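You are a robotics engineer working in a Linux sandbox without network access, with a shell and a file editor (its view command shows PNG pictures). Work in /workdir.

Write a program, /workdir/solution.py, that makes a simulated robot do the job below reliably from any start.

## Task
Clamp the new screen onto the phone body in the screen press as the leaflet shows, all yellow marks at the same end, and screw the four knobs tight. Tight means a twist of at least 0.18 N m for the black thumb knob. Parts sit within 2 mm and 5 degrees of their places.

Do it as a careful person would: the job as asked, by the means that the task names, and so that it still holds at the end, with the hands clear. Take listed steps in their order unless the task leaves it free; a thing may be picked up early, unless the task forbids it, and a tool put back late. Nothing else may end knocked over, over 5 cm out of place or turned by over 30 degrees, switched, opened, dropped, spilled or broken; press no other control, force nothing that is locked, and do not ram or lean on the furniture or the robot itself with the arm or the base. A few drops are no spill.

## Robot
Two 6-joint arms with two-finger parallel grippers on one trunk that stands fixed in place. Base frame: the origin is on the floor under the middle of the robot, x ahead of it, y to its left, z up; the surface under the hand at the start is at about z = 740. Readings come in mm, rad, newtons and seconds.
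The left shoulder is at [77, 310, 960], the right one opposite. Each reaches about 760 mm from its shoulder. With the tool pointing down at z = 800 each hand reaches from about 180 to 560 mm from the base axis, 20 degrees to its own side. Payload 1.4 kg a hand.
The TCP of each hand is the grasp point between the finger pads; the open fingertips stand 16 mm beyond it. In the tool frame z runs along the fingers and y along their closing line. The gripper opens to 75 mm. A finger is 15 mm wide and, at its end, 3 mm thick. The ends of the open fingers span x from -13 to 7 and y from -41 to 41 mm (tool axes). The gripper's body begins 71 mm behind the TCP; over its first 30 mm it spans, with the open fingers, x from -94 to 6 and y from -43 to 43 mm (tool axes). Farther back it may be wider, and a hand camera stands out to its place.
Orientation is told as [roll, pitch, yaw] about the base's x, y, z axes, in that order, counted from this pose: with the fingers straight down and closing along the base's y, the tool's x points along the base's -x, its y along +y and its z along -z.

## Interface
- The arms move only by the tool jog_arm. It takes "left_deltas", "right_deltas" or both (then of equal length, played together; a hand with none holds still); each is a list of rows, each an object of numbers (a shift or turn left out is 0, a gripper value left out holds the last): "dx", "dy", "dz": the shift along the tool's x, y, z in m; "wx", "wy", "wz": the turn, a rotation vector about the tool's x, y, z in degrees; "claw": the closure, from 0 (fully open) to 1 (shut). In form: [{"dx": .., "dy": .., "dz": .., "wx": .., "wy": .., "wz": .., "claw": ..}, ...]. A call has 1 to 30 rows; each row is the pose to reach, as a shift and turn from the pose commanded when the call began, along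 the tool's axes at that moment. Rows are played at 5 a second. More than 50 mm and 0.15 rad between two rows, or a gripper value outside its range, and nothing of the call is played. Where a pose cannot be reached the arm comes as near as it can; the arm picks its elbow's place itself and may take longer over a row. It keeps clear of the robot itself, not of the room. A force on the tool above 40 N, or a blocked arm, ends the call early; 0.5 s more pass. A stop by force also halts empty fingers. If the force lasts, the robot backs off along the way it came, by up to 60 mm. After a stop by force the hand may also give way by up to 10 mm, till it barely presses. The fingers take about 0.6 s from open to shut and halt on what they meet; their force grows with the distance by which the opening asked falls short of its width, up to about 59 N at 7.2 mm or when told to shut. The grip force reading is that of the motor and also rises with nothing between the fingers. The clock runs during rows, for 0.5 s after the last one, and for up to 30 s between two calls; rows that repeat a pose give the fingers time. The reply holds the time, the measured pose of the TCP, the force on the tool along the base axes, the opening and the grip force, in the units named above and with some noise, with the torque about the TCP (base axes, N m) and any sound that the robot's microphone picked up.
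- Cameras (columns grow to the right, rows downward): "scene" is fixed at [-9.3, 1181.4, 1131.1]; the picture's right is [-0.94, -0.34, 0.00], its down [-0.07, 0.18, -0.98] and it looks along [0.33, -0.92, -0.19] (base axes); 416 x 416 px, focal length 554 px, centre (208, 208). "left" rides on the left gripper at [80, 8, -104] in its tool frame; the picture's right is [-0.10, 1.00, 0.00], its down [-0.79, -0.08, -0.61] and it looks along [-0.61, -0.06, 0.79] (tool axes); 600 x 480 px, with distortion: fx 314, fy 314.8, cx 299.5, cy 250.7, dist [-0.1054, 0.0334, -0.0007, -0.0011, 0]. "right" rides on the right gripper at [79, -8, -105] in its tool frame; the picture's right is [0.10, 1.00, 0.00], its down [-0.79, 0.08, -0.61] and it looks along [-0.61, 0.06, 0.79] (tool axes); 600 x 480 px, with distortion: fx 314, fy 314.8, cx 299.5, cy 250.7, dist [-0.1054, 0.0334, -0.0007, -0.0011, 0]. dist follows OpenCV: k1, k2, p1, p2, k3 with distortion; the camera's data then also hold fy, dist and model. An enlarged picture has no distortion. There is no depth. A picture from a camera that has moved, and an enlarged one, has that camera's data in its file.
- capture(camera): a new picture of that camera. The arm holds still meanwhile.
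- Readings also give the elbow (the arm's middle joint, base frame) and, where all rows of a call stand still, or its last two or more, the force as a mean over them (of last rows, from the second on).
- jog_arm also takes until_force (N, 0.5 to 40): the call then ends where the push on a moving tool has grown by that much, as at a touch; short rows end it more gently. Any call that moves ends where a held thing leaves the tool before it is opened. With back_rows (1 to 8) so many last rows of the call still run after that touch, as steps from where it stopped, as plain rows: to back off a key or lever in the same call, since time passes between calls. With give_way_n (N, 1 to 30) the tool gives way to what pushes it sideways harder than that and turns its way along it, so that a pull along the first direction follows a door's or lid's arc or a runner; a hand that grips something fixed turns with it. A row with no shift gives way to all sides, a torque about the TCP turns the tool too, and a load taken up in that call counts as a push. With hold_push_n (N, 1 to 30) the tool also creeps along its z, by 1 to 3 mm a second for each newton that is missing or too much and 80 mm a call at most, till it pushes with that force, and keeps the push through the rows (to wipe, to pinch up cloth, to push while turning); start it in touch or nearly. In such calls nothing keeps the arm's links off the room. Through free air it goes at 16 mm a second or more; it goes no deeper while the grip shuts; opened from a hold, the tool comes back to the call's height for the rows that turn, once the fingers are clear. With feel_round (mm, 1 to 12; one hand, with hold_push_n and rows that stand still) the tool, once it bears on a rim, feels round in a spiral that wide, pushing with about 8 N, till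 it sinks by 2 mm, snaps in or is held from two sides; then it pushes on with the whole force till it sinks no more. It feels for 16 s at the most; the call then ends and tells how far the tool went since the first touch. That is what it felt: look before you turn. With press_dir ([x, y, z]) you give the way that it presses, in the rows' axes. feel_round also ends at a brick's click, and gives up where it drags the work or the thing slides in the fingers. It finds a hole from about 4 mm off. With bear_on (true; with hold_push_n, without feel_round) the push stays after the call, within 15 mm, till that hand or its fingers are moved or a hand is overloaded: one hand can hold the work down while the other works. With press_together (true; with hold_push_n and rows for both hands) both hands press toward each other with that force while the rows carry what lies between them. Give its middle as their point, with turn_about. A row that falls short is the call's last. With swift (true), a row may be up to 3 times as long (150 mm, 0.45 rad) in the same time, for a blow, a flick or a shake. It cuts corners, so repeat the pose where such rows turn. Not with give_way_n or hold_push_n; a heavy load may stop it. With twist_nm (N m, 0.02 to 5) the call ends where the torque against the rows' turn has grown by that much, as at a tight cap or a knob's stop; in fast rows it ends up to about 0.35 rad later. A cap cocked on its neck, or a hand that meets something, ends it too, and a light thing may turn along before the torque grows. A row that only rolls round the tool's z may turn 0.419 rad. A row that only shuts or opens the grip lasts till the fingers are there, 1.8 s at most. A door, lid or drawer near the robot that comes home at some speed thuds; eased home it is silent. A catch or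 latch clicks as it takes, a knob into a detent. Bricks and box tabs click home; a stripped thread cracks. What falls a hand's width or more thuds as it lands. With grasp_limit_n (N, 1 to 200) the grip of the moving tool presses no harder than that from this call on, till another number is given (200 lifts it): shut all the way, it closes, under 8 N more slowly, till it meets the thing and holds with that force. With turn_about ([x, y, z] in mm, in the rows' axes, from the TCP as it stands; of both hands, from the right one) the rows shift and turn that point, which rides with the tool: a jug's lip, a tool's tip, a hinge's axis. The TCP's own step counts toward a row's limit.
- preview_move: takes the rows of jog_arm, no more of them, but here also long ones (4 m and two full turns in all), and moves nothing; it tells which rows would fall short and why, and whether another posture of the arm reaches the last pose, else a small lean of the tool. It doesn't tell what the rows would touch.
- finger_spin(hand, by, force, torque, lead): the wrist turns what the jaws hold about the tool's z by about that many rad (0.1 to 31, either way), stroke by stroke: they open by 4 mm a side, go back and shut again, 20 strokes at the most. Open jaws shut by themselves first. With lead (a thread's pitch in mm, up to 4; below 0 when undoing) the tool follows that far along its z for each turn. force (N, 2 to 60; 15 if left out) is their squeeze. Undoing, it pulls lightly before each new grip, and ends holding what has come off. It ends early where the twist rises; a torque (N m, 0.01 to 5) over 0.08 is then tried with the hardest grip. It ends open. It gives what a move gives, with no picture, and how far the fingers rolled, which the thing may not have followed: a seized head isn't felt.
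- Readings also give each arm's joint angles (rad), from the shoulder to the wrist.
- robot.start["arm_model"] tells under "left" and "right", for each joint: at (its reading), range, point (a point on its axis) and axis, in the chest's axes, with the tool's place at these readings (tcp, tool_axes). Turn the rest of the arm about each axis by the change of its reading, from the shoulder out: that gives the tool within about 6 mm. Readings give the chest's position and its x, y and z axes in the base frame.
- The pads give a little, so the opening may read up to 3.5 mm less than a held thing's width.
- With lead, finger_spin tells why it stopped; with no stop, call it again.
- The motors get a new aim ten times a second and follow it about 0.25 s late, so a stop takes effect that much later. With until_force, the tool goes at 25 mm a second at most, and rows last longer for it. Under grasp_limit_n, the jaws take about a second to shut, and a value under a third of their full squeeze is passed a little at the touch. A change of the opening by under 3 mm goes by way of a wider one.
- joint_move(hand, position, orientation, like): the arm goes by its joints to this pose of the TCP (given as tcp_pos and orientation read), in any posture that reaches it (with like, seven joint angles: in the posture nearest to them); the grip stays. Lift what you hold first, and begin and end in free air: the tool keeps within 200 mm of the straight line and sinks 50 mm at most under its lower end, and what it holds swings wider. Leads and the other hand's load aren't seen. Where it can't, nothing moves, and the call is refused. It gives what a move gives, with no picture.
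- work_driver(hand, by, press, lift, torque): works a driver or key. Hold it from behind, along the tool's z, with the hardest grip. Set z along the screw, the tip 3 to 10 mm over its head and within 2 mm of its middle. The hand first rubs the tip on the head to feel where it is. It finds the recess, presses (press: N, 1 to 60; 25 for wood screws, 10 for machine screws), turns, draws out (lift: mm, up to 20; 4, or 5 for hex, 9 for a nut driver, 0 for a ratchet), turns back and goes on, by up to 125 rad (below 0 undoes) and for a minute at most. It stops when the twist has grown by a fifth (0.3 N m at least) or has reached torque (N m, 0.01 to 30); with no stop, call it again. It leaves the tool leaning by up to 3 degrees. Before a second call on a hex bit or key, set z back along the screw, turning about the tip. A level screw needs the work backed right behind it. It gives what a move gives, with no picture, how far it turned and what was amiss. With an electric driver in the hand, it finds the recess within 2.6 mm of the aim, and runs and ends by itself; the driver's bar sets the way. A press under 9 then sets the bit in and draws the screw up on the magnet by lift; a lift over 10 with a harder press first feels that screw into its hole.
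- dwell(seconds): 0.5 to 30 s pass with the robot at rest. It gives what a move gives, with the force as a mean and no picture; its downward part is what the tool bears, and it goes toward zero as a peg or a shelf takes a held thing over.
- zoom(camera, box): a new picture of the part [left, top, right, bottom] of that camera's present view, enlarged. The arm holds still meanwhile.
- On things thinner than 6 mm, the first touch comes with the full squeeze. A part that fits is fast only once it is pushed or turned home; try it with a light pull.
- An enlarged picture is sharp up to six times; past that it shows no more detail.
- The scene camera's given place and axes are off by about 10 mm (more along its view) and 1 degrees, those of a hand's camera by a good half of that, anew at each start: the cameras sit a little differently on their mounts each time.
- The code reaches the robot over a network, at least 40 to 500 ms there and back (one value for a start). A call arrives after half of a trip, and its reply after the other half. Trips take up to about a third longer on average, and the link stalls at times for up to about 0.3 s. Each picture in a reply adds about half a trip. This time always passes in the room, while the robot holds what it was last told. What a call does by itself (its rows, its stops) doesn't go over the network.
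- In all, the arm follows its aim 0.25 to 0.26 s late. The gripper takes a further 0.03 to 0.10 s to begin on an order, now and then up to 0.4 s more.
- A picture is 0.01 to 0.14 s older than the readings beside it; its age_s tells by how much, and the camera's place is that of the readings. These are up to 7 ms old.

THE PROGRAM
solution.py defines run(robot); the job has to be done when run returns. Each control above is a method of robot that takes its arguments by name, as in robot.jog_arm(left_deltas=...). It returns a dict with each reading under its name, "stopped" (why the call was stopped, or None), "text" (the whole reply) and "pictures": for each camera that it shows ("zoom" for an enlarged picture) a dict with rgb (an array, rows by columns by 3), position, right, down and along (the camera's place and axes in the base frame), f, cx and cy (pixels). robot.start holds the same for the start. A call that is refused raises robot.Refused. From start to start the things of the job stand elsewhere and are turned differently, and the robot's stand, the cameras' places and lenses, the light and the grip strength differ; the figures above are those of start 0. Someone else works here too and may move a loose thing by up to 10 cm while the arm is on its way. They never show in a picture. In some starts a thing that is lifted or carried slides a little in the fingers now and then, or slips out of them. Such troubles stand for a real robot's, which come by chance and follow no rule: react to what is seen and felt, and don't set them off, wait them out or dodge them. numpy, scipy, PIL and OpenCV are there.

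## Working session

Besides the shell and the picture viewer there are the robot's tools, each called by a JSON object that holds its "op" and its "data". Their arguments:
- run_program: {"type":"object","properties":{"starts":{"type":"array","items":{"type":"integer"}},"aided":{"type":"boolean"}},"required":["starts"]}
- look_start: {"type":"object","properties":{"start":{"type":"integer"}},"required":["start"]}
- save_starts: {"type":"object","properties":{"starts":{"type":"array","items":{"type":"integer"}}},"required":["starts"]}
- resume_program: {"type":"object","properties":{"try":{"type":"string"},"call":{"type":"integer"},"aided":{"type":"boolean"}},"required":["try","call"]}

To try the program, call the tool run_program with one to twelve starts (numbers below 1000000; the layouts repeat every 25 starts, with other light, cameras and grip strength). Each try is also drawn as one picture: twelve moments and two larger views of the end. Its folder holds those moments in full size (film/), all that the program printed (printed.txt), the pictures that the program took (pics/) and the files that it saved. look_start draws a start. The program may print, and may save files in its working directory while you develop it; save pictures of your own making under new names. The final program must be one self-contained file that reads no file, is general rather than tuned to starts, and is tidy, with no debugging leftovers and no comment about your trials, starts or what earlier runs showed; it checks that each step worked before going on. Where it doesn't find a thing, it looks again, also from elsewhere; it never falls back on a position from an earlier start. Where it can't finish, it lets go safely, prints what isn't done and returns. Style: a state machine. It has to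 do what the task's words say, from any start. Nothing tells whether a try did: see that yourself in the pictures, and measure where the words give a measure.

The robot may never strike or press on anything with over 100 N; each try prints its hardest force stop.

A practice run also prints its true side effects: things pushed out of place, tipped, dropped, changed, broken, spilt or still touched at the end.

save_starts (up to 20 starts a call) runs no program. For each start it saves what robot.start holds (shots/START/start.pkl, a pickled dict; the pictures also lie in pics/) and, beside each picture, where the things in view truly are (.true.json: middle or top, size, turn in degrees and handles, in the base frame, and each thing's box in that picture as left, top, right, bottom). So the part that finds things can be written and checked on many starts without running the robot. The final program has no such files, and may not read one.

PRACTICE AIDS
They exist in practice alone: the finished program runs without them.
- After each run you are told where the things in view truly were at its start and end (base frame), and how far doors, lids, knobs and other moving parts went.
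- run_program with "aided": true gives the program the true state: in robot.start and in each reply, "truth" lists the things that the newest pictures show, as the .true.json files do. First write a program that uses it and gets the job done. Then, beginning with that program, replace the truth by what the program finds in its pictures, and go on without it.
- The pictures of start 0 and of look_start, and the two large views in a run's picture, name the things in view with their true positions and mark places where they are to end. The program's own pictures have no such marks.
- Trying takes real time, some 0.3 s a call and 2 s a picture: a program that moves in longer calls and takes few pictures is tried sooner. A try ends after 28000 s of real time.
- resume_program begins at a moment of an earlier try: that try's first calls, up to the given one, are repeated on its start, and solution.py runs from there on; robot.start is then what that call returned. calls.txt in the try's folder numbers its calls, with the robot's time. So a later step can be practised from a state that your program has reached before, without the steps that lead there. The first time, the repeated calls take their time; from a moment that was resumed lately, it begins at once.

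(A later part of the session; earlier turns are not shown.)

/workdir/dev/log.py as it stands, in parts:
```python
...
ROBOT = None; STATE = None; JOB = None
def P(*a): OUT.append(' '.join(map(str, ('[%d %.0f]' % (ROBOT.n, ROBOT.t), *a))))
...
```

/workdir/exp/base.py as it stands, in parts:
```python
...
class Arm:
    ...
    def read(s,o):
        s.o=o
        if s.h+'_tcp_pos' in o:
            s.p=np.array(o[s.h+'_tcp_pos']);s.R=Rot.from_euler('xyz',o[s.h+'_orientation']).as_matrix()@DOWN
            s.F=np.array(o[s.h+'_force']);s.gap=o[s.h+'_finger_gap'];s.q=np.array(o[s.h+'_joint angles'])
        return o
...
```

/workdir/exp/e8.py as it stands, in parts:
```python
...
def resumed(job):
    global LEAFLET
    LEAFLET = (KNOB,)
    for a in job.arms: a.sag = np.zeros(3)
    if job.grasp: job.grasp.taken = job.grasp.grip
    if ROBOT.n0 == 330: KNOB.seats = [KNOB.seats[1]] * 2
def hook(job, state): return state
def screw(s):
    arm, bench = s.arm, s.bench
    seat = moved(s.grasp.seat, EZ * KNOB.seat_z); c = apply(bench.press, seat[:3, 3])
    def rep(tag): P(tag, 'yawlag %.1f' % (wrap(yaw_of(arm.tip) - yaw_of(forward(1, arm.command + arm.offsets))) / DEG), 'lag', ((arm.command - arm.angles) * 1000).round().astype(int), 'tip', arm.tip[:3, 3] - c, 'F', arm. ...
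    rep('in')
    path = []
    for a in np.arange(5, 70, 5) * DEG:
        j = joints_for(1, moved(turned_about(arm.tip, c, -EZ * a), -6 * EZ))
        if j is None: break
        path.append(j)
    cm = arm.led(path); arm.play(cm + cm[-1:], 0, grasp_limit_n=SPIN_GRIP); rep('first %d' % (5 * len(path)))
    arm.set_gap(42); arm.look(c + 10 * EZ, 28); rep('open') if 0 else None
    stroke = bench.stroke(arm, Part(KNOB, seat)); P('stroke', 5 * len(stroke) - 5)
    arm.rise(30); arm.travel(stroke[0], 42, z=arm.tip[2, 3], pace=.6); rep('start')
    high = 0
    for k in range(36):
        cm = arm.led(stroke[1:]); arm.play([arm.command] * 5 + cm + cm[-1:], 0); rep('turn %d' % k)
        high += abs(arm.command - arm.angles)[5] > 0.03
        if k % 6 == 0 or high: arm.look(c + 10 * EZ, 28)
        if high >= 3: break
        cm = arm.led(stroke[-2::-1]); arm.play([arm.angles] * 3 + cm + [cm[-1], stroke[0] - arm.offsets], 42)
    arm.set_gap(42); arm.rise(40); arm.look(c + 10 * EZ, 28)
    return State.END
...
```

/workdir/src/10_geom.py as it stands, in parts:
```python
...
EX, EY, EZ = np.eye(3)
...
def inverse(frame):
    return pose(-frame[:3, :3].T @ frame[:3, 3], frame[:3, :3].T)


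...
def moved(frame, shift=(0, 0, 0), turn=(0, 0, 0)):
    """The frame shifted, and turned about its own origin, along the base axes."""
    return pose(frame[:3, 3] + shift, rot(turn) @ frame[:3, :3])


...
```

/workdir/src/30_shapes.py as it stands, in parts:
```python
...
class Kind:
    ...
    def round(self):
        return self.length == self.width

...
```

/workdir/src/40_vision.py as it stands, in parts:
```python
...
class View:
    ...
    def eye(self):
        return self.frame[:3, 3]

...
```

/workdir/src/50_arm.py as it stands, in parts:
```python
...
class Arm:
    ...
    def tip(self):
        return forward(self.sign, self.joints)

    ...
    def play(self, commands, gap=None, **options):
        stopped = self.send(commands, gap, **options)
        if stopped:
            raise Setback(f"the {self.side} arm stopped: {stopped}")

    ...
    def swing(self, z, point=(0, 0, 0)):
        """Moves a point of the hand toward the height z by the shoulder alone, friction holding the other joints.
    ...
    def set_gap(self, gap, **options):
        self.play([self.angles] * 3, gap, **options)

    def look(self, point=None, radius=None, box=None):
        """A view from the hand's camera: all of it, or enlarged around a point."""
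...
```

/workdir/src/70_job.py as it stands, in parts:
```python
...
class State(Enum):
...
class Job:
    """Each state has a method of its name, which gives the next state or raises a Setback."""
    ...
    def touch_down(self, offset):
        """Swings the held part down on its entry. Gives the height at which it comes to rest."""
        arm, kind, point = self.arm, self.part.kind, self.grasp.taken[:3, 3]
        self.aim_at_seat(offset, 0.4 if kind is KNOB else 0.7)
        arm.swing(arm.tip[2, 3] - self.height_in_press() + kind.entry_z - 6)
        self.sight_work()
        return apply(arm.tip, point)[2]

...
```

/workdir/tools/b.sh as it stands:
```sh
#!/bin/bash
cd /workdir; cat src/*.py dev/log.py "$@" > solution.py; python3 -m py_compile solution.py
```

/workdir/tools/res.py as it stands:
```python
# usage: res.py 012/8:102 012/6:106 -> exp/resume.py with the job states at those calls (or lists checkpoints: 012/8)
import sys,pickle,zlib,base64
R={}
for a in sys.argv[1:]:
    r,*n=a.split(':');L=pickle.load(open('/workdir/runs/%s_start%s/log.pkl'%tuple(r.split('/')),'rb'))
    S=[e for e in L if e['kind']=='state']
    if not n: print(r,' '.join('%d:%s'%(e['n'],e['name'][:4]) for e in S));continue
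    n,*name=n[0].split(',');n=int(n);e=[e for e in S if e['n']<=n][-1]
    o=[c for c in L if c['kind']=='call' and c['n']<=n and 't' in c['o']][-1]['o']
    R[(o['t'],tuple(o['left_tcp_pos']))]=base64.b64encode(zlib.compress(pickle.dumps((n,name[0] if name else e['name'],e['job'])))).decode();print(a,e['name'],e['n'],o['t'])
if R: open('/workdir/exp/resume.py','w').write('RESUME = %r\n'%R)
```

{"op": "resume_program", "data": {"try": "012_start0", "call": 330, "aided": true}}

```text
start 0: the program ran to its end; ended at 761 s after 40 calls; force stops 0; side effects: press knob1 is still touched; picture: runs/015_start0/film.png
truly, at the start (base frame, mm): red silicone pad middle [600.0, 230.0, 757.0], turned -90.0 degrees; purple phone body middle [600.0, 328.0, 758.0], turned -90.0 degrees; new black screen middle [600.0, -30.0, 756.0], turned -90.0 degrees; padded press plate middle [600.0, -128.0, 760.0], turned -90.0 degrees; blue clamp bar middle [493.0, 280.0, 753.0], turned -90.0 degrees; blue clamp bar middle [296.0, 83.0, 745.0], turned -54.0 degrees; white nylon collar middle [301.0, -11.0, 744.0], turned -95.0 degrees; white nylon collar middle [407.0, 119.0, 752.0], turned -56.0 degrees; white nylon collar middle [348.0, -232.0, 744.0], turned -14.0 degrees; white nylon collar middle [528.0, -207.0, 752.0], turned 16.0 degrees; black thumb knob middle [413.0, -25.0, 755.0], turned -57.0 degrees; black thumb knob middle [344.0, -107.0, 747.0], turned 2.0 degrees; black thumb knob middle [404.0, -147.0, 755.0], turned -119.0 degrees; black thumb knob middle [417.0, -302.0, 747.0], turned -112.0 degrees; screen press base middle [538.0, 100.0, 779.0], turned -90.0 degrees; beige work board middle [538.0, 100.0, 747.0], turned -90.0 degrees
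truly, at the end (base frame, mm): red silicone pad middle [538.0, 100.0, 762.0], turned -90.0 degrees; purple phone body middle [538.0, 100.0, 768.0], turned -90.0 degrees; new black screen middle [538.0, 100.0, 773.0], turned -90.0 degrees; padded press plate middle [538.0, 100.0, 779.0], turned 90.0 degrees; blue clamp bar middle [571.0, 100.0, 789.0], turned -90.0 degrees; blue clamp bar middle [505.0, 100.0, 789.0], turned -90.0 degrees; white nylon collar middle [301.0, -11.0, 744.0], turned -95.0 degrees; white nylon collar middle [407.0, 119.0, 752.0], turned -56.0 degrees; white nylon collar middle [348.0, -232.0, 744.0], turned -14.0 degrees; white nylon collar middle [571.0, 146.0, 798.0], turned -41.0 degrees; black thumb knob middle [413.0, -25.0, 755.0], turned -57.0 degrees; black thumb knob middle [571.0, 147.0, 816.0], turned 47.0 degrees; black thumb knob middle [404.0, -147.0, 755.0], turned -119.0 degrees; black thumb knob middle [417.0, -302.0, 747.0], turned -112.0 degrees; screen press base middle [538.0, 100.0, 779.0], turned -90.0 degrees; beige work board middle [538.0, 100.0, 747.0], turned -90.0 degrees
[370 760] st):
  File "solution.py", line 1703, in run
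    try: state = getattr(job, state.name.lower())()
                 ~~~~~~~~~~~~~~~~~~~~~~~~~~~~~~~~^^
  File "solution.py", line 1730, in screw
    rep('in')
    ~~~^^^^^^
  File "solution.py", line 1729, in rep
    def rep(tag): P(tag, 'yawlag %.1f' % (wrap(yaw_of(arm.tip) - yaw_of(forward(1, arm.command + arm.offsets))) / DEG), 'lag', ((arm.command - arm.angles) * 1000).round().astype(int), 'tip', arm.tip[:3, 3] - c, 'F', arm.force, 'T', arm.torque.tolist(), 'gap', arm.gap, ROBOT.last['left_grip_force'], knob_truth())
                                                                                                                                                                                                                                                                             ~~~~~~~~~~^^^^^^^^^^^^^^^^^^^
KeyError: 'left_grip_force'

calls 370 sim 760 wall 114 cpu 4
```

```bash
cd /workdir && cut -c1-190 runs/015_start0/out.txt | head -60; tail -3 runs/015_start0/calls.txt | cut -c1-200; python3 - <<'E'
import pickle
L=pickle.load(open('/workdir/runs/015_start0/log.pkl','rb'))
C=[e for e in L if e['kind']=='call']
print(C[-1]['o'].keys()); print([t for t in C[-1]['o'].get('truth',[]) if 'knob' in str(t)][:1])
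c=[c for c in C if c['name']=='jog_arm'][-1]; print(c['o'].keys())
E
```

```text
[330 0] VERIFY collar [350.8  19.2 743.9]
[332 683]     fit sight_press press 0.92 167 at [529.5 103.  759.9] tilt 0 d [ 1.7  1.1  2.1  0.1  0.1 -0.1]
[333 683]     fit verify collar 0.92 76 at [561.6 150.2 795.3] tilt 0 d [-0.4 -0.2  0.3 -0.1 -0.1  0.1]
[333 683] CHOOSE collar [350.8  19.2 743.9]
[333 683]   loose collar:0.74(715,-40) collar:0.73(715,-1) knob:1.00(334,-107) knob:0.98(408,-300) collar:0.77(711,-123) knob:0.99(403,-25) knob:0.96(395,-145) knob:0.79(539,-43) collar:0.74
[333 683] MEASURE knob [ 334.8 -107.7  750. ]
[338 696]     fit measure knob 0.85 102 at [ 334.3 -109.1  741.4] tilt 3 d [-0.5 -1.4  1.4  1.   2.6  0.7]
[338 696] PICK knob [ 334.7 -109.3  751.4]
[338 696]   grasp left yaw -60 lean 21 gap 52 cost -0.5 seat [33. 47.]
[341 706]     fit track_part knob 0.83 58 at [ 332.5 -108.4  742.9] tilt 0 d [-2.2  0.9  1.6  0.1  0.1 -0.4]
[344 715]     swing tip [ 331.4 -108.9  740.8] lag [ 2. 39. -3. -2.  3.  4.] F [-4.7  6.9  3.8] gap 51.7
[345 715]     fit track_part knob 0.87 67 at [ 332.3 -107.5  741.4] tilt 0 d [-0.1  0.9 -0.8 -0.1 -0.2 -0.1]
[346 717]     set_gap tip [ 331.7 -109.7  742.1] lag [ 1.  5. -4.  2. -1.  0.] F [-0.4  1.7  1. ] gap 23.9
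[348 719]     fit sight_grip knob 0.91 49 at [ 329.4 -108.2  778.3] tilt 0 d [-0.3 -0.  -0.1 -0.  -0.  -0. ]
[348 719] START_KNOB knob [ 332.3 -107.5  751.4]
[351 725]     fit sight_grip knob 0.87 47 at [561.2 148.3 824.3] tilt 2 d [-0.2 -0.3 -0.1  0.  -0.1 -0. ]
[351 725]     fit sight_press press 0.91 86 at [528.7 103.2 759.4] tilt 0 d [-0.8  0.1 -0.5  0.1 -0.1 -0. ]
[351 725]    REL [ 0.2 -2.3 64.8] axis [-1.6  0.3] grip [ 1.2 -0.3 -1.3]
[354 728]     fit sight_grip knob 0.87 47 at [563.2 150.4 824.6] tilt 2 d [-0.2 -0.3 -0.1  0.  -0.  -0. ]
[354 728]     fit sight_press press 0.91 85 at [528.8 103.5 759.3] tilt 0 d [ 0.1  0.4 -0.2  0.1 -0.1  0. ]
[354 728]    REL [ 2.2 -0.6 65.2] axis [-2.1 -0.3] grip [ 1.2 -0.3 -1.3]
[360 745]     swing tip [563.2 153.8 808.6] lag [  3.  43. -10.   4.   0.   4.] F [-6.5  3.1  3.3] gap 23.9
[362 745]     fit sight_grip knob 0.89 48 at [561.7 153.5 809.5] tilt 2 d [-0.2 -0.2 -0.1  0.1 -0.  -0. ]
[362 745]     fit sight_press press 0.78 62 at [528.1 103.4 756.8] tilt 0 d [-0.7 -0.2 -2.5 -0.2  0.   0. ]
[362 745]    REL [ 1.3  2.4 52.9] axis [-1.1 -1.8] grip [ 1.2 -0.3 -1.3]
[363 748]     swing tip [564.8 153.7 815.7] lag [  3. -35.  -6.  -2.   1.   2.] F [-0.3  0.  -2.7] gap 23.9
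[368 760]     swing tip [559.6 151.8 808.1] lag [  2.  37. -12.   5.   1.   1.] F [-6.5  2.   2. ] gap 23.9
[370 760]     fit sight_grip knob 0.64 32 at [561.5 150.5 805.7] tilt 1 d [-0.   0.1 -0.  -0.1 -0.4 -0. ]
[370 760]     fit sight_press press 0.99 74 at [528.1 103.5 757.5] tilt 0 d [-0.   0.1  0.8  0.1  0.1  0. ]
[370 760]    REL [ 1.  -0.5 48.2] axis [-0.8 -0.6] grip [-0.9 -0.5  2.7]
[370 760] SCREW knob [ 332.3 -107.5  751.4]
[370 760] st):
  File "solution.py", line 1703, in run
    try: state = getattr(job, state.name.lower())()
                 ~~~~~~~~~~~~~~~~~~~~~~~~~~~~~~~~^^
  File "solution.py", line 1730, in screw
    rep('in')
    ~~~^^^^^^
  File "solution.py", line 1729, in rep
    def rep(tag): P(tag, 'yawlag %.1f' % (wrap(yaw_of(arm.tip) - yaw_of(forward(1, arm.command + arm.offsets))) / DEG), 'lag', ((arm.command - arm.angles) * 1000).round().astype(int), 'tip',
                                                                                                                                                                                              
KeyError: 'left_grip_force'

368 759.8 s jog_arm
369 760.0 s zoom
370 760.4 s zoom
dict_keys(['stopped', 'text', '3.99 times; it has an f, cx and cy of its own', 'truth'])
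[{'name': 'black thumb knob', 'centre': [413.0, -25.0, 755.0], 'size': [26.0, 26.0, 15.0], 'yaw': -57.0, 'tilt': 0, 'foot_top_z': [748.0, 763.0]}]
dict_keys(['stopped', 'text', 't', 'left_tcp_pos', 'left_orientation', 'left_force', 'left_torque', 'left_finger_gap', 'left_grip_force', 'left_joint angles', 'left_elbow', 'right_tcp_pos', 'right_orientation', 'right_force', 'right_torque', 'right_finger_gap', 'right_grip_force', 'right_joint angles', 'right_elbow', "left joints allow a turn about the tool's z of", 'chest position', 'chest axes', 'truth'])
```

```bash
cd /workdir && python3 - <<'E'
s=open('exp/e8.py').read()
s=s.replace("ROBOT.last['left_grip_force']","ROBOT.last.get('left_grip_force')")
s=s.replace("    if job.grasp: job.grasp.taken = job.grasp.grip\n","    if job.grasp and not hasattr(job.grasp,'taken') or job.grasp.taken is None: job.grasp.taken = job.grasp.grip\n")
s=s.replace("if ROBOT.n0 == 330:","if ROBOT.n0 >= 330:")
s=s.replace("    arm.set_gap(42); arm.look(c + 10 * EZ, 28); rep('open') if 0 else None\n","    z = arm.tip[2, 3]; arm.swing(z + 12); rep('pull'); arm.swing(z); rep('back')\n    arm.set_gap(42); rep('open'); arm.look(c + 10 * EZ, 28)\n")
s=s.replace("P('stroke', 5 * len(stroke) - 5)","P('stroke', 7 * len(stroke) - 7)")
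open('exp/e8.py','w').write(s)
E
python3 tools/res.py 015/0:370; tools/b.sh exp/resume.py exp/e8.py
```

```text
015/0:370 SCREW 370 759.8
```

{"op": "resume_program", "data": {"try": "015_start0", "call": 370, "aided": true}}

```text
start 0: the program ran to its end; ended at 1043 s after 55 calls; force stops 0; side effects: press knob1 is still touched; picture: runs/016_start0/film.png
truly, at the start (base frame, mm): red silicone pad middle [600.0, 230.0, 757.0], turned -90.0 degrees; purple phone body middle [600.0, 328.0, 758.0], turned -90.0 degrees; new black screen middle [600.0, -30.0, 756.0], turned -90.0 degrees; padded press plate middle [600.0, -128.0, 760.0], turned -90.0 degrees; blue clamp bar middle [493.0, 280.0, 753.0], turned -90.0 degrees; blue clamp bar middle [296.0, 83.0, 745.0], turned -54.0 degrees; white nylon collar middle [301.0, -11.0, 744.0], turned -95.0 degrees; white nylon collar middle [407.0, 119.0, 752.0], turned -56.0 degrees; white nylon collar middle [348.0, -232.0, 744.0], turned -14.0 degrees; white nylon collar middle [528.0, -207.0, 752.0], turned 16.0 degrees; black thumb knob middle [413.0, -25.0, 755.0], turned -57.0 degrees; black thumb knob middle [344.0, -107.0, 747.0], turned 2.0 degrees; black thumb knob middle [404.0, -147.0, 755.0], turned -119.0 degrees; black thumb knob middle [417.0, -302.0, 747.0], turned -112.0 degrees; screen press base middle [538.0, 100.0, 779.0], turned -90.0 degrees; beige work board middle [538.0, 100.0, 747.0], turned -90.0 degrees
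truly, at the end (base frame, mm): red silicone pad middle [537.0, 100.0, 762.0], turned -89.0 degrees; purple phone body middle [538.0, 100.0, 768.0], turned -89.0 degrees; new black screen middle [537.0, 100.0, 773.0], turned -90.0 degrees; padded press plate middle [537.0, 100.0, 779.0], turned 90.0 degrees; blue clamp bar middle [570.0, 101.0, 793.0], turned -90.0 degrees; blue clamp bar middle [504.0, 100.0, 789.0], turned -90.0 degrees; white nylon collar middle [301.0, -11.0, 744.0], turned -95.0 degrees; white nylon collar middle [407.0, 119.0, 752.0], turned -56.0 degrees; white nylon collar middle [348.0, -232.0, 744.0], turned -14.0 degrees; white nylon collar middle [569.0, 148.0, 795.0], turned -42.0 degrees; black thumb knob middle [413.0, -25.0, 755.0], turned -57.0 degrees; black thumb knob middle [570.0, 148.0, 808.0], turned 176.0 degrees; black thumb knob middle [404.0, -147.0, 755.0], turned -119.0 degrees; black thumb knob middle [417.0, -302.0, 747.0], turned -112.0 degrees; screen press base middle [537.0, 101.0, 779.0], turned -89.0 degrees; beige work board middle [538.0, 100.0, 747.0], turned -90.0 degrees
[425 1043] SETBACK SCREW the left arm stopped: stopped in row 25 (left hand): the held thing left the tool; the commanded pose is now the measured one
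calls 425 sim 1043 wall 554 cpu 3
```

```bash
cd /workdir && sed -e "s/'centre': //g; s/'tilt'/t/g; s/\.0,/,/g" runs/016_start0/out.txt | cut -c1-260 | head -70
```

```text
[370 0] SCREW knob [ 332.3 -107.5  751.4]
[370 0] in yawlag -0.1 lag [ 3 34 -7  2  1  2] tip [-0.5  0.5  7.4] F [-6.5  2.   2. ] T [0.04, 0.01, 0.02] gap 23.9 58.7 [{[570, 147, 817.0], 'yaw': 47, t: 1}]
[371 764] first 65 yawlag 1.3 lag [  5  34 -16  11 -13  26] tip [-0.6 -0.6  5.5] F [-6.7  1.3  1.3] T [0.08, 0.11, 0.08] gap 24.4 20.1 [{[571, 147, 815.0], 'yaw': -17, t: 0}]
[372 766]     swing tip [560.7 150.5 810.1] lag [  4. -52.  -9.   1. -11.  13.] F [ 7.3 -2.3 -5.6] gap 24.4
[372 766] pull yawlag 0.5 lag [  4 -52  -9   1 -11  13] tip [ 0.2 -0.5  9.6] F [ 7.3 -2.3 -5.6] T [0, 0.13, 0.05] gap 24.4 20.1 [{[571, 147, 815.0], 'yaw': -18, t: 0}]
[373 768]     swing tip [560.2 150.1 806.3] lag [  4.  28. -12.   7. -10.  11.] F [-1.4  1.1  3.9] gap 24.4
[373 768] back yawlag 0.5 lag [  4  28 -12   7 -10  11] tip [-0.3 -0.8  5.8] F [-1.4  1.1  3.9] T [0.04, 0.04, 0.05] gap 24.4 20.2 [{[571, 147, 815.0], 'yaw': -18, t: 0}]
[374 769]     set_gap tip [554.9 150.8 800.6] lag [  2.  -1. -20.   2.  -2.   2.] F [ 6.1 -1.7  0.1] gap 42.4
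[374 769] open yawlag -0.0 lag [  2  -1 -20   2  -2   2] tip [-5.6 -0.2  0. ] F [ 6.1 -1.7  0.1] T [0.02, 0.04, -0.02] gap 42.4 0.0 [{[571, 147, 815.0], 'yaw': -18, t: 0}]
[375 769] stroke 133
[378 781] start yawlag 0.1 lag [ -3 -12  -7 -19   0  -1] tip [-8.1  4.2 -6.1] F [ 1.  -0.4  2.3] T [-0.08, -0.03, -0.01] gap 42.1 0.1 [{[571, 147, 815.0], 'yaw': -18, t: 0}]
[379 789] turn 0 yawlag 0.8 lag [  4  17 -33  33 -28  14] tip [-1.   2.4 -6.8] F [-8.9  3.   0.5] T [0.11, 0.09, 0.11] gap 23.5 17.4 [{[571, 147, 815.0], 'yaw': -151, t: 0}]
[382 802] turn 1 yawlag 1.0 lag [  5  30 -50  45 -23  20] tip [-1.   0.8 -4.5] F [-9.5  2.4 -0.7] T [0.13, 0.15, 0.08] gap 23.7 16.7 [{[571, 147, 814.0], 'yaw': 76, t: 0}]
[384 814] turn 2 yawlag 1.1 lag [  5  28 -24  25 -16  23] tip [-0.  -1.1  1.2] F [-9.1  1.6  0. ] T [0.09, 0.05, 0.1] gap 24.5 17.0 [{[571, 147, 814.0], 'yaw': -58, t: 0}]
[386 827] turn 3 yawlag 1.1 lag [  6  29 -39  38 -23  23] tip [-0.6  0.  -2.7] F [-8.1  2.1 -0.5] T [0.11, 0.16, 0.09] gap 24.2 17.4 [{[571, 147, 814.0], 'yaw': 169, t: 0}]
[388 839] turn 4 yawlag 1.0 lag [  5  29 -24  23 -21  20] tip [-0.2  0.2  1.5] F [-8.9  2.8 -0.2] T [0.04, 0.08, 0.08] gap 24.6 17.0 [{[571, 147, 813.0], 'yaw': 35, t: 0}]
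[390 852] turn 5 yawlag 1.2 lag [  6  23 -20  25 -20  25] tip [-0.1 -0.9 -0.4] F [-7.8  1.7  0.2] T [0.04, 0.05, 0.05] gap 24.4 15.6 [{[571, 147, 813.0], 'yaw': -98, t: 0}]
[392 864] turn 6 yawlag 1.1 lag [  4  17 -32  35 -26  22] tip [-0.9  1.5 -6.9] F [-8.7  2.4  1.1] T [0.07, 0.07, 0.09] gap 24.4 16.1 [{[571, 147, 812.0], 'yaw': 129, t: 0}]
[395 877] turn 7 yawlag 1.1 lag [  5  32 -35  30 -22  23] tip [-0.7  0.2  0.3] F [-8.1  2.1  0.1] T [0.04, 0.15, 0.07] gap 24.6 17.0 [{[571, 147, 812.0], 'yaw': -6, t: 0}]
[397 890] turn 8 yawlag 0.9 lag [  5  35 -36  31 -18  18] tip [-0.6 -0.3  1. ] F [-7.6  2.2  0.6] T [0.06, 0.12, 0.1] gap 24.8 15.5 [{[571, 147, 812.0], 'yaw': -139, t: 0}]
[399 902] turn 9 yawlag 1.5 lag [  4  38 -51  41 -26  29] tip [-1.2  1.4 -0.8] F [-9.7  2.5 -0.2] T [0.06, 0.05, 0.04] gap 24.8 17.0 [{[571, 148, 811.0], 'yaw': 87, t: 0}]
[401 915] turn 10 yawlag 0.6 lag [  5  16 -26  26 -23  13] tip [-1.3  1.  -5.4] F [-7.5  1.2  0.2] T [0.03, -0.1, 0.07] gap 24.9 17.9 [{[570, 148, 811.0], 'yaw': -47, t: 0}]
[403 928] turn 11 yawlag 1.4 lag [  5  31 -29  28 -23  28] tip [-0.4  0.   1.3] F [-5.1  1.3  0.6] T [0.05, 0.06, 0.06] gap 25.1 16.2 [{[570, 148, 811.0], 'yaw': -180, t: 0}]
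[405 940] turn 12 yawlag 1.3 lag [  5  32 -40  37 -22  27] tip [-0.7 -0.  -1.2] F [-6.1  1.1 -0.8] T [0.08, 0.12, 0.04] gap 25.1 16.5 [{[570, 148, 810.0], 'yaw': 47, t: 0}]
[408 953] turn 13 yawlag 1.2 lag [  5  14 -21  28 -22  25] tip [-0.5  0.5 -5.5] F [-4.4  0.6 -0.2] T [0.03, 0.03, 0.03] gap 25.2 16.3 [{[570, 148, 810.0], 'yaw': -86, t: 0}]
[410 966] turn 14 yawlag 1.2 lag [  4  26 -43  40 -22  24] tip [-1.3  0.7 -4.6] F [-7.3  2.4 -1. ] T [0.01, 0.11, 0.08] gap 25.1 16.5 [{[570, 148, 809.0], 'yaw': 142, t: 0}]
[412 978] turn 15 yawlag 1.4 lag [  5  30 -43  37 -26  27] tip [-1.6  1.2 -3. ] F [-8.8  1.9 -0.5] T [0.01, 0.09, 0.1] gap 25.2 16.0 [{[570, 148, 809.0], 'yaw': 10, t: 0}, {[537, 101, 779.0], 'yaw': -90, t: 0}]
[414 991] turn 16 yawlag 1.3 lag [  6  23 -40  38 -27  27] tip [-1.6  1.1 -5.7] F [-8.9  3.   0.1] T [0.05, 0.02, 0.1] gap 25.1 16.5 [{[570, 148, 809.0], 'yaw': -121, t: 0}, {[537, 101, 779.0], 'yaw': -90, t: 0}]
[416 1004] turn 17 yawlag 1.2 lag [  6  21 -26  26 -27  25] tip [-1.   0.9 -3. ] F [-5.4  1.7 -0.6] T [0.07, -0.12, 0.07] gap 24.6 17.0 [{[570, 148, 808.0], 'yaw': 109, t: 0}, {[537, 101, 779.0], 'yaw': -89, t: 0}]
[418 1016] turn 18 yawlag 0.9 lag [  5  26 -23  21 -23  19] tip [-0.5  0.3  0.2] F [ 1.8 -0.7  2.2] T [0.09, 0.04, 0.09] gap 24.6 17.5 [{[570, 148, 808.0], 'yaw': -23, t: 0}, {[537, 101, 779.0], 'yaw': -90, t: 0}]
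[421 1029] turn 19 yawlag 2.4 lag [  4  37 -57  49 -20  45] tip [-2.1  0.5 -2.7] F [-10.    1.8   0.2] T [0.06, 0.03, 0.33] gap 24.4 17.3 [{[570, 148, 808.0], 'yaw': -150, t: 0}, {[537, 101, 779.0], 'yaw': -89, t: 0}]
[424 1042]    STOP stopped in row 25 (left hand): the held thing left the tool; the commanded pose is now the measured one
[424 1042]    TEXT ['stopped in row 25 (left hand): the held thing left the tool; the commanded pose is now the measured one']
[425 1043] SETBACK SCREW the left arm stopped: stopped in row 25 (left hand): the held thing left the tool; the commanded pose is now the measured one
[425 1043] RECOVER knob [ 332.3 -107.5  751.4]
```

View /workdir/runs/016_start0/film.png

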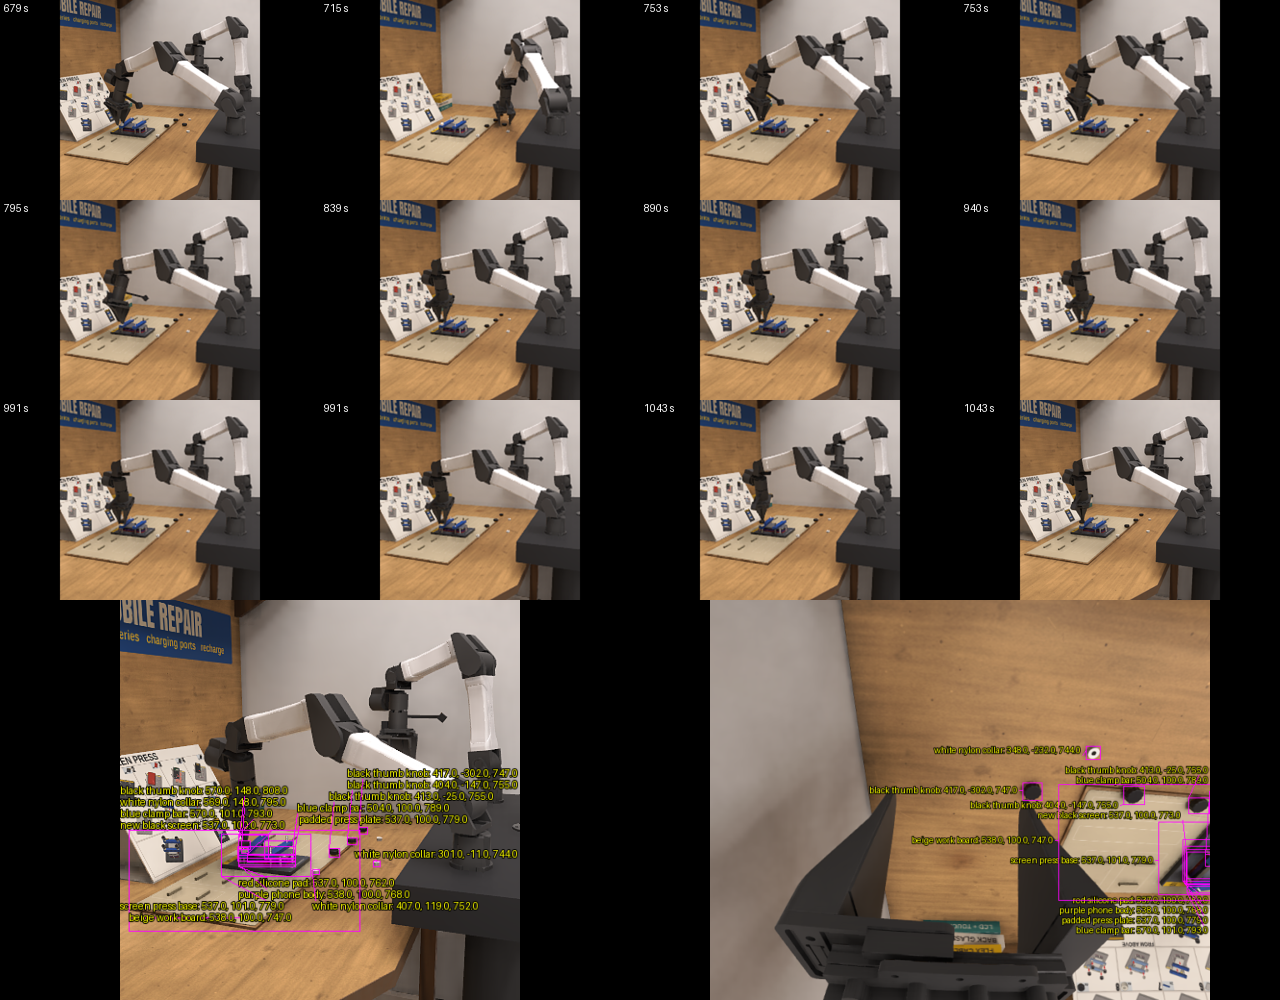

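```bash
cd /workdir
cat > exp/e10.py <<'E'
def knob_truth():
    T = ROBOT.last.get('truth') or []
    return [(t['centre'], t['yaw'], t['tilt']) for t in T if 'knob' in t['name'] and t['centre'][2] > 790]
def resumed(job): pass
def screw(s):
    arm, bench = s.arm, s.bench
    def rel():
        f = inverse(bench.press) @ arm.tip @ s.grasp.grip; return f[:3, 3] - s.grasp.seat[:3, 3]
    def rep(tag): P('R', tag, 'lag', ((arm.command - arm.angles) * 1000).round().astype(int), 'rel', rel(), 'F', arm.force, knob_truth())
    s.grasp.grip = s.grasp.taken = moved(s.grasp.taken, (2.1, .2, -4))
    for off, sign in ((-3, 1), (3, -1), (-3, 1), (3, -1), (0, 1), (0, -1)):
        z = arm.tip[2, 3]; arm.swing(z + 10); rep('up')
        if arm.tip[2, 3] < z + 5: break
        s.touch_down((off, 0)); rep('touch %d j3 %.2f' % (off, arm.angles[2]))
        base = arm.command.copy()
        for a in (15, 25, 35, 45, 55, 65, 0):
            c = base - np.eye(6)[3] * sign * a * 1e-3
            arm.play([c, c]); rep('  j4 %d' % (sign * a))
    return State.END
Job.screw = screw
E
tools/b.sh exp/resume.py exp/e10.py
```

```text
(no output)
```

{"op": "resume_program", "data": {"try": "015_start0", "call": 370, "aided": true}}

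```text
start 0: the program ran to its end; ended at 909 s after 93 calls; force stops 0; side effects: press knob1 is still touched; picture: runs/017_start0/film.png
truly, at the start (base frame, mm): red silicone pad middle [600.0, 230.0, 757.0], turned -90.0 degrees; purple phone body middle [600.0, 328.0, 758.0], turned -90.0 degrees; new black screen middle [600.0, -30.0, 756.0], turned -90.0 degrees; padded press plate middle [600.0, -128.0, 760.0], turned -90.0 degrees; blue clamp bar middle [493.0, 280.0, 753.0], turned -90.0 degrees; blue clamp bar middle [296.0, 83.0, 745.0], turned -54.0 degrees; white nylon collar middle [301.0, -11.0, 744.0], turned -95.0 degrees; white nylon collar middle [407.0, 119.0, 752.0], turned -56.0 degrees; white nylon collar middle [348.0, -232.0, 744.0], turned -14.0 degrees; white nylon collar middle [528.0, -207.0, 752.0], turned 16.0 degrees; black thumb knob middle [413.0, -25.0, 755.0], turned -57.0 degrees; black thumb knob middle [344.0, -107.0, 747.0], turned 2.0 degrees; black thumb knob middle [404.0, -147.0, 755.0], turned -119.0 degrees; black thumb knob middle [417.0, -302.0, 747.0], turned -112.0 degrees; screen press base middle [538.0, 100.0, 779.0], turned -90.0 degrees; beige work board middle [538.0, 100.0, 747.0], turned -90.0 degrees
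truly, at the end (base frame, mm): red silicone pad middle [538.0, 100.0, 762.0], turned -90.0 degrees; purple phone body middle [538.0, 100.0, 768.0], turned -90.0 degrees; new black screen middle [538.0, 100.0, 773.0], turned -90.0 degrees; padded press plate middle [538.0, 100.0, 779.0], turned 90.0 degrees; blue clamp bar middle [571.0, 100.0, 789.0], turned -90.0 degrees; blue clamp bar middle [505.0, 100.0, 789.0], turned -90.0 degrees; white nylon collar middle [301.0, -11.0, 744.0], turned -95.0 degrees; white nylon collar middle [407.0, 119.0, 752.0], turned -56.0 degrees; white nylon collar middle [348.0, -232.0, 744.0], turned -14.0 degrees; white nylon collar middle [571.0, 147.0, 798.0], turned -41.0 degrees; black thumb knob middle [413.0, -25.0, 755.0], turned -57.0 degrees; black thumb knob middle [571.0, 147.0, 815.0], turned 50.0 degrees; black thumb knob middle [404.0, -147.0, 755.0], turned -119.0 degrees; black thumb knob middle [417.0, -302.0, 747.0], turned -112.0 degrees; screen press base middle [538.0, 100.0, 779.0], turned -90.0 degrees; beige work board middle [538.0, 100.0, 747.0], turned -90.0 degrees
calls 463 sim 908 wall 307 cpu 3
```

```bash
cd /workdir && grep -E "\] R |sight_press" runs/017_start0/out.txt | sed -e "s/\.0,/,/g" | cut -c1-150
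```

```text
[371 762] R up lag [  2 -25  -4   3   2   1] rel [ 2.7 -0.7 65.9] F [ 4.3 -2.8 -0.4] [([574, 146, 829.0], 47, 1)]
[376 770]     fit sight_press press 0.76 58 at [527.7 102.8 756.8] tilt 0 d [-0.4 -0.7 -0.7 -0.2  0.   0. ]
[376 770] R touch -3 j3 1.09 lag [ 2 37 -7  7 -3  3] rel [-1.   0.8 49.8] F [-4.4  1.6  1.8] [([571, 147, 815.0], 47, 0)]
[377 772] R   j4 15 lag [  2  41 -12  -5  -3   3] rel [-1.1  1.  50.1] F [-5.2  0.9  3.4] [([571, 147, 815.0], 48, 0)]
[378 773] R   j4 25 lag [  1  41 -13 -15  -3   3] rel [-1.1  1.4 50. ] F [-8.4  1.8  1.7] [([571, 147, 815.0], 48, 0)]
[379 774] R   j4 35 lag [  1  39 -10 -25  -3   3] rel [-0.5  1.2 50.2] F [-2.  -0.7  5.2] [([571, 147, 815.0], 48, 0)]
[380 776] R   j4 45 lag [  2  38  -9 -37  -3   3] rel [-0.9  1.1 49.9] F [-10.9   1.4   2.9] [([571, 147, 815.0], 48, 0)]
[381 777] R   j4 55 lag [  2  38  -7 -47  -3   3] rel [-0.6  1.1 50. ] F [-5.7  1.9  3.3] [([571, 147, 815.0], 48, 0)]
[382 778] R   j4 65 lag [  1  38  -7 -57  -4   3] rel [-0.3  1.4 50.2] F [-1.4  0.9  5.5] [([571, 147, 815.0], 48, 0)]
[383 779] R   j4 0 lag [ 3 38 -7  6 -5  3] rel [-1.2  0.6 50. ] F [-5.7  2.   3.6] [([571, 147, 815.0], 48, 0)]
[384 781] R up lag [  3 -32  -4   1  -5   3] rel [ 1.5  0.1 61. ] F [ 1.7 -0.6 -3.2] [([573, 147, 823.0], 48, 1)]
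[390 791]     fit sight_press press 0.96 77 at [528.1 103.5 757.7] tilt 0 d [0.4 0.7 0.9 0.  0.1 0.1]
[390 791] R touch 3 j3 1.10 lag [  1  42 -11  -3   2   1] rel [ 3.4 -1.9 51.9] F [-4.6  1.1  2.7] [([575, 145, 818.0], 48, 1)]
[391 793] R   j4 -15 lag [  1  45 -16  16   0   2] rel [ 3.2 -1.9 51.9] F [-2.8  0.3  3.2] [([575, 145, 818.0], 48, 1)]
[392 794] R   j4 -25 lag [  2  45 -16  26   1   2] rel [ 2.9 -2.3 51.9] F [-6.5  0.9  2.2] [([575, 145, 818.0], 48, 1)]
[393 795] R   j4 -35 lag [  1  45 -16  35   1   2] rel [ 2.9 -1.8 51.9] F [-5.5  1.2  3.1] [([575, 145, 818.0], 48, 1)]
[394 796] R   j4 -45 lag [  2  44 -14  44   1   1] rel [ 3.  -2.1 51.9] F [-2.4  0.7  3.2] [([575, 145, 818.0], 48, 1)]
[395 797] R   j4 -55 lag [  3  44 -13  52  -1   2] rel [ 2.6 -2.3 51.9] F [-2.7  0.7  3.2] [([575, 145, 818.0], 48, 1)]
[396 798] R   j4 -65 lag [  1  44 -13  57   1   2] rel [ 1.7 -1.5 51.8] F [-1.9  1.4  2.5] [([574, 145, 818.0], 48, 1)]
[397 800] R   j4 0 lag [  2  42 -10  -9   0   2] rel [ 1.8 -1.8 51.8] F [-5.   3.   2.9] [([574, 145, 818.0], 48, 1)]
[398 802] R up lag [  0 -34  -5 -14   0   2] rel [ 5.  -1.8 62.4] F [ 2.1 -1.2 -2.5] [([576, 144, 825.0], 48, 2)]
[407 819]     fit sight_press press 0.79 60 at [528.  102.6 756.2] tilt 1 d [-0.1 -0.9 -1.5 -0.8 -0.2  0.1]
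[407 819] R touch -3 j3 1.09 lag [ 1 34 -3  2  0  1] rel [-0.8  0.5 51.3] F [-4.1  2.   2.8] [([571, 147, 815.0], 48, 0)]
[408 821] R   j4 15 lag [  3  37  -8 -10  -2   2] rel [-1.2  0.3 51.2] F [-9.4  3.4  2.4] [([571, 147, 815.0], 48, 0)]
[409 822] R   j4 25 lag [  2  36  -6 -20  -2   2] rel [-0.9  0.4 51.3] F [-5.9  2.4  2.9] [([571, 147, 815.0], 49, 0)]
[410 823] R   j4 35 lag [  2  36  -5 -30  -1   3] rel [-0.6  0.4 51.5] F [-1.1  0.3  4.1] [([571, 147, 815.0], 49, 0)]
[411 824] R   j4 45 lag [  1  36  -5 -40  -1   2] rel [-0.6  0.7 51.5] F [-0.7 -0.6  5.1] [([571, 147, 815.0], 49, 0)]
[412 826] R   j4 55 lag [  3  36  -6 -49  -2   2] rel [-0.8 -0.  51.3] F [-3.8  1.2  3.9] [([571, 147, 815.0], 49, 0)]
[413 827] R   j4 65 lag [  2  36  -7 -59  -1   3] rel [-0.7  0.5 51.2] F [-7.9  2.8  3.1] [([571, 147, 815.0], 49, 0)]
[414 828] R   j4 0 lag [ 1 35 -4  3  0  2] rel [-0.9  0.6 51.3] F [ 0.7 -0.3  4.4] [([571, 147, 815.0], 49, 0)]
[415 830] R up lag [  1 -35  -3  -2  -1   1] rel [ 0.9  0.2 60.1] F [ 3.  -1.  -1.3] [([572, 147, 821.0], 49, 1)]
[427 856]     fit sight_press press 0.99 79 at [527.9 102.6 757.5] tilt 0 d [-0.  -0.   1.3  0.1  0.1  0.1]
[427 856] R touch 3 j3 1.09 lag [ 2 45 -6 -3 -1  1] rel [ 3.7 -0.4 51.8] F [-3.4  0.9  4. ] [([575, 146, 818.0], 49, 1)]
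[428 857] R   j4 -15 lag [  1  49 -13  16  -1   1] rel [ 3.3  0.4 51.9] F [-5.4  2.3  3.4] [([575, 146, 818.0], 49, 1)]
[429 858] R   j4 -25 lag [  2  48 -13  25  -1   1] rel [ 2.9  0.2 51.8] F [-7.1  2.7  2.5] [([575, 146, 818.0], 49, 1)]
[430 860] R   j4 -35 lag [  3  48 -11  33  -2   1] rel [ 2.9 -0.1 52. ] F [-4.9  1.5  3.1] [([575, 146, 818.0], 49, 1)]
[431 861] R   j4 -45 lag [ 1 47 -9 41 -1  1] rel [ 3.3  0.6 52.2] F [1.1 0.7 4.6] [([575, 146, 818.0], 49, 1)]
[432 862] R   j4 -55 lag [ 1 47 -9 51 -1  1] rel [ 3.   0.6 52.1] F [-2.4  0.6  4.4] [([575, 146, 818.0], 49, 1)]
[433 863] R   j4 -65 lag [ 1 48 -9 59 -1  1] rel [ 2.7  0.8 52.2] F [-3.   0.4  2.7] [([575, 146, 818.0], 49, 1)]
[434 864] R   j4 0 lag [ 1 48 -9 -4 -1  0] rel [ 3.2  0.6 52.4] F [-1.8  1.   3.7] [([575, 146, 818.0], 49, 1)]
[435 866] R up lag [  2 -24  -6  -9  -2   1] rel [ 6.8 -1.1 67.6] F [ 2.6 -1.5 -1.9] [([578, 145, 830.0], 49, 2)]
[440 874]     fit sight_press press 0.78 63 at [527.9 103.1 756.9] tilt 0 d [-0.   0.6 -0.5 -0.4  0.   0.1]
[440 874] R touch 0 j3 1.10 lag [ 1 41 -8 -2  2  3] rel [ 1.1 -1.4 53. ] F [-4.7  0.9  2.5] [([573, 145, 818.0], 50, 1)]
[441 876] R   j4 15 lag [  1  43 -13 -14   0   3] rel [ 0.8 -1.6 53.1] F [-7.   3.1  2.8] [([573, 145, 818.0], 50, 1)]
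[442 877] R   j4 25 lag [  2  43 -13 -22   0   3] rel [ 1.  -1.9 53. ] F [-6.9  2.4  2.6] [([573, 145, 818.0], 50, 1)]
[443 878] R   j4 35 lag [  1  43 -12 -32   0   3] rel [ 1.4 -1.6 53.2] F [-7.9  2.8  3.6] [([573, 145, 818.0], 50, 1)]
[444 879] R   j4 45 lag [  1  42 -11 -27   0   3] rel [ 5.3 -2.6 53.5] F [-1.2  0.7  2. ] [([577, 144, 818.0], 50, 2)]
[445 880] R   j4 55 lag [  1  32 -11 -13   1   3] rel [ 9.8 -4.  50. ] F [-1.   1.1  1.5] [([581, 143, 814.0], 50, 2)]
[446 882] R   j4 65 lag [  1  30 -11 -21   0   3] rel [ 9.9 -4.2 49. ] F [-2.   0.1  2.1] [([581, 143, 813.0], 50, 2)]
[447 883] R   j4 0 lag [  0  31 -12  42   1   3] rel [ 9.1 -3.7 49. ] F [-2.8  1.3  1.3] [([581, 143, 813.0], 50, 2)]
[448 885] R up lag [  0 -25  -6   3   1   3] rel [ 5.5 -2.3 62.8] F [ 5.8 -2.2 -1.1] [([577, 144, 825.0], 50, 2)]
[456 900]     fit sight_press press 0.96 74 at [528.  102.7 757.5] tilt 0 d [ 0.1 -0.4  0.6  0.1  0.   0.1]
[456 900] R touch 0 j3 1.09 lag [ 2 43 -6 -3 -1  4] rel [ 1.4  0.3 51.8] F [-1.8  0.   3.4] [([573, 147, 818.0], 50, 1)]
[457 902] R   j4 -15 lag [  1  46 -11  15  -1   5] rel [ 1.3  1.  51.9] F [ 1.1 -0.9  4.3] [([573, 147, 818.0], 50, 1)]
[458 903] R   j4 -25 lag [  1  46 -12  26  -1   4] rel [ 1.   0.8 51.7] F [-2.3 -0.1  4.1] [([573, 147, 818.0], 50, 1)]
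[459 904] R   j4 -35 lag [  2  46 -12  35  -1   4] rel [ 0.8  0.6 51.8] F [-2.3  0.7  4.2] [([573, 147, 818.0], 50, 1)]
[460 905] R   j4 -45 lag [  1  46 -11  44  -1   5] rel [ 0.9  1.  51.8] F [-1.3  0.1  4.4] [([573, 147, 818.0], 50, 1)]
[461 906] R   j4 -55 lag [  1  46 -12  54  -1   5] rel [ 0.7  1.2 51.7] F [-2.5  0.2  3.9] [([573, 147, 818.0], 50, 1)]
[462 907] R   j4 -65 lag [  1  47 -13  59  -1   5] rel [-0.7  1.1 51.5] F [-5.1  1.5  2.5] [([572, 147, 818.0], 50, 0)]
[463 908] R   j4 0 lag [  2  41 -11  -9  -1   4] rel [-1.9  1.3 49. ] F [-8.4  2.5  2.7] [([571, 147, 815.0], 50, 0)]
```

```bash
cd /workdir && python3 tools/fits.py 2 017/0:407,427 && cat tools/fits.py tools/off.py
```

```text
exec(open('/workdir/tools/off.py').read())
ims=[];cols=3;bare=False
for a in sys.argv[1:]:
    if a=='bare': bare=True
    elif ':' not in a: cols=int(a)
    else:
        r,ns=a.split(':');r='runs/%s_start%s'%tuple(r.split('/'));ns=list(map(int,ns.split(',')))
        F=[e for e in log(r) if e['kind']=='fit']
        for n in ns:
            es=[(e,v) for e in F for v in e['views'] if v['n']==n]
            if not es: ims.append(draw(view(r,[e for e in log(r) if e['kind']=='look' and e['n']==n][0]),[],str(n)));continue
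            v=view(r,es[0][1]);im=v.rgb.clip(0,255).astype('uint8').copy()
            for k,(e,w) in enumerate(es):
                if not bare:
                    for u in view(r,w).edges(shape_of(e),e['frame'])[1]: cv2.circle(im,tuple(np.round(u*8).astype(int).tolist()),8,[(0,255,0),(255,0,255),(0,255,255)][k%3],-1,cv2.LINE_AA,3)
            v.rgb=im.astype('float32');ims.append(draw(v,[],'%d '%n+' '.join('%s %.2f'%(e['tag'],e['share']) for e,_ in es)))
sheet(ims,cols)
# offline helpers: loads src and run folders
import glob,json,pickle,os,sys,time
for f in sorted(glob.glob('/workdir/src/*.py')): exec(compile(open(f).read(),f,'exec'))
np.set_printoptions(precision=2,suppress=True,linewidth=200)
@lru_cache(None)
def picfiles(run):
    fs=sorted([x for x in glob.glob(f'{run}/pics/*.png') if '/000_' not in x.split('pics')[1]],key=lambda x:int(x.split('/')[-1].split('_')[0]))
    ns=[e['n'] for e in log(run) if e['kind']=='call' and e['name'] in('zoom','capture')]
    return dict(zip(ns,fs[-len(ns):]))
def picture(run,n):
    f=picfiles(run)[n]
    p=json.load(open(f[:-3]+'json'));p['rgb']=cv2.imread(f)[...,::-1];return p
def view(run,e):
    v=View(picture(run,e['n']),e['frame'],[Solid(b) for b in e['blockers']]);v.n=e['n'];return v
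@lru_cache(4)
def log(run): return pickle.load(open(run+'/log.pkl','rb'))
def draw(v,items=(),text='',mask=False):
    im=v.rgb.clip(0,255).astype('uint8').copy()
    for k,(shape,frame) in enumerate(items):
        for u in v.edges(shape,frame)[1]: cv2.circle(im,tuple(np.round(u*8).astype(int).tolist()),8,[(0,255,0),(255,0,255),(0,255,255)][k%3],-1,cv2.LINE_AA,3)
    im=cv2.resize(im,(600,480));cv2.putText(im,text,(4,16),0,.55,(0,0,0),3);cv2.putText(im,text,(4,16),0,.55,(255,255,0),1);return im
def sheet(ims,cols=3,out='/tmp/m.png',width=1800):
    ims=list(ims)
    while len(ims)%cols: ims.append(ims[0]*0)
    M=np.vstack([np.hstack(ims[i:i+cols]) for i in range(0,len(ims),cols)])
    if M.shape[1]>width: M=cv2.resize(M,None,fx=width/M.shape[1],fy=width/M.shape[1],interpolation=cv2.INTER_AREA)
    cv2.imwrite(out,M[...,::-1])
PRESS=PressShape();KINDS={k.name:k for k in LEAFLET};U6=np.array([1,1,1,1/DEG,1/DEG,1/DEG])
def kind_of(name):
    for w,k in (('pad ',PAD),('silicone',PAD),('phone',PHONE),('black screen',SCREEN),('plate',PLATE),('clamp bar',BAR),('collar',COLLAR),('knob',KNOB)):
        if w in name: return k
def shape_of(e):
    if e['shape']!='press': return KINDS[e['shape']]
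    s=PressShape(); s.seated=[Part(KINDS[n],f) for n,f in e['seated']]; return s
def show_fits(run,ns,cols=3,bare=False):
    ims=[]
    for e in log(run):
        if e['kind']=='fit' and (ns(e) if callable(ns) else e['n'] in ns):
            ims+=[draw(view(run,v),[] if bare else [(shape_of(e),e['frame'])],'%d %s %.2f'%(v['n'],e['tag'],e['share'])) for v in e['views']]
    return ims
```

View /tmp/m.png

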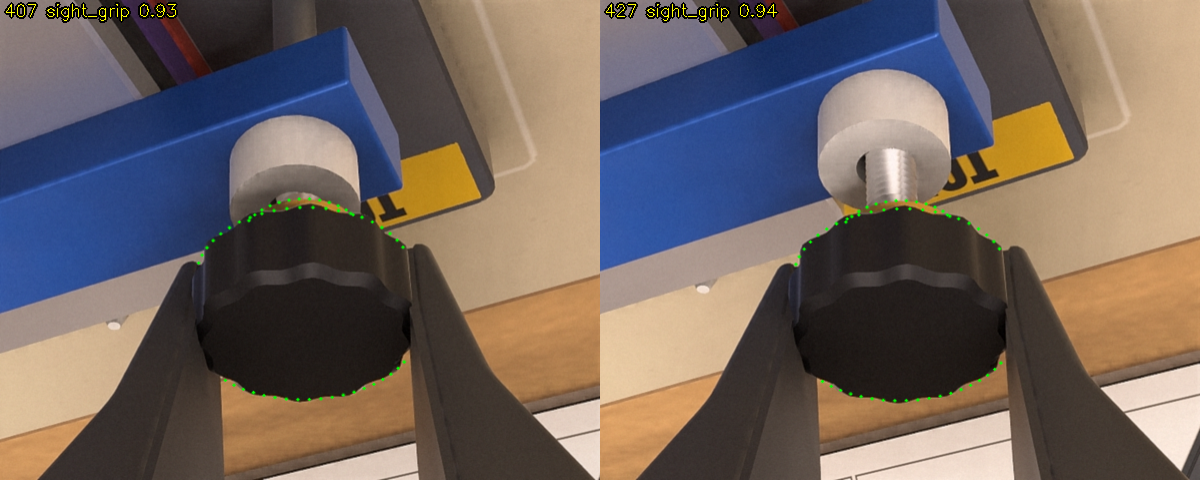

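```bash
cd /workdir && python3 tools/fits.py 2 017/0:406,426
```

```text
(no output)
```

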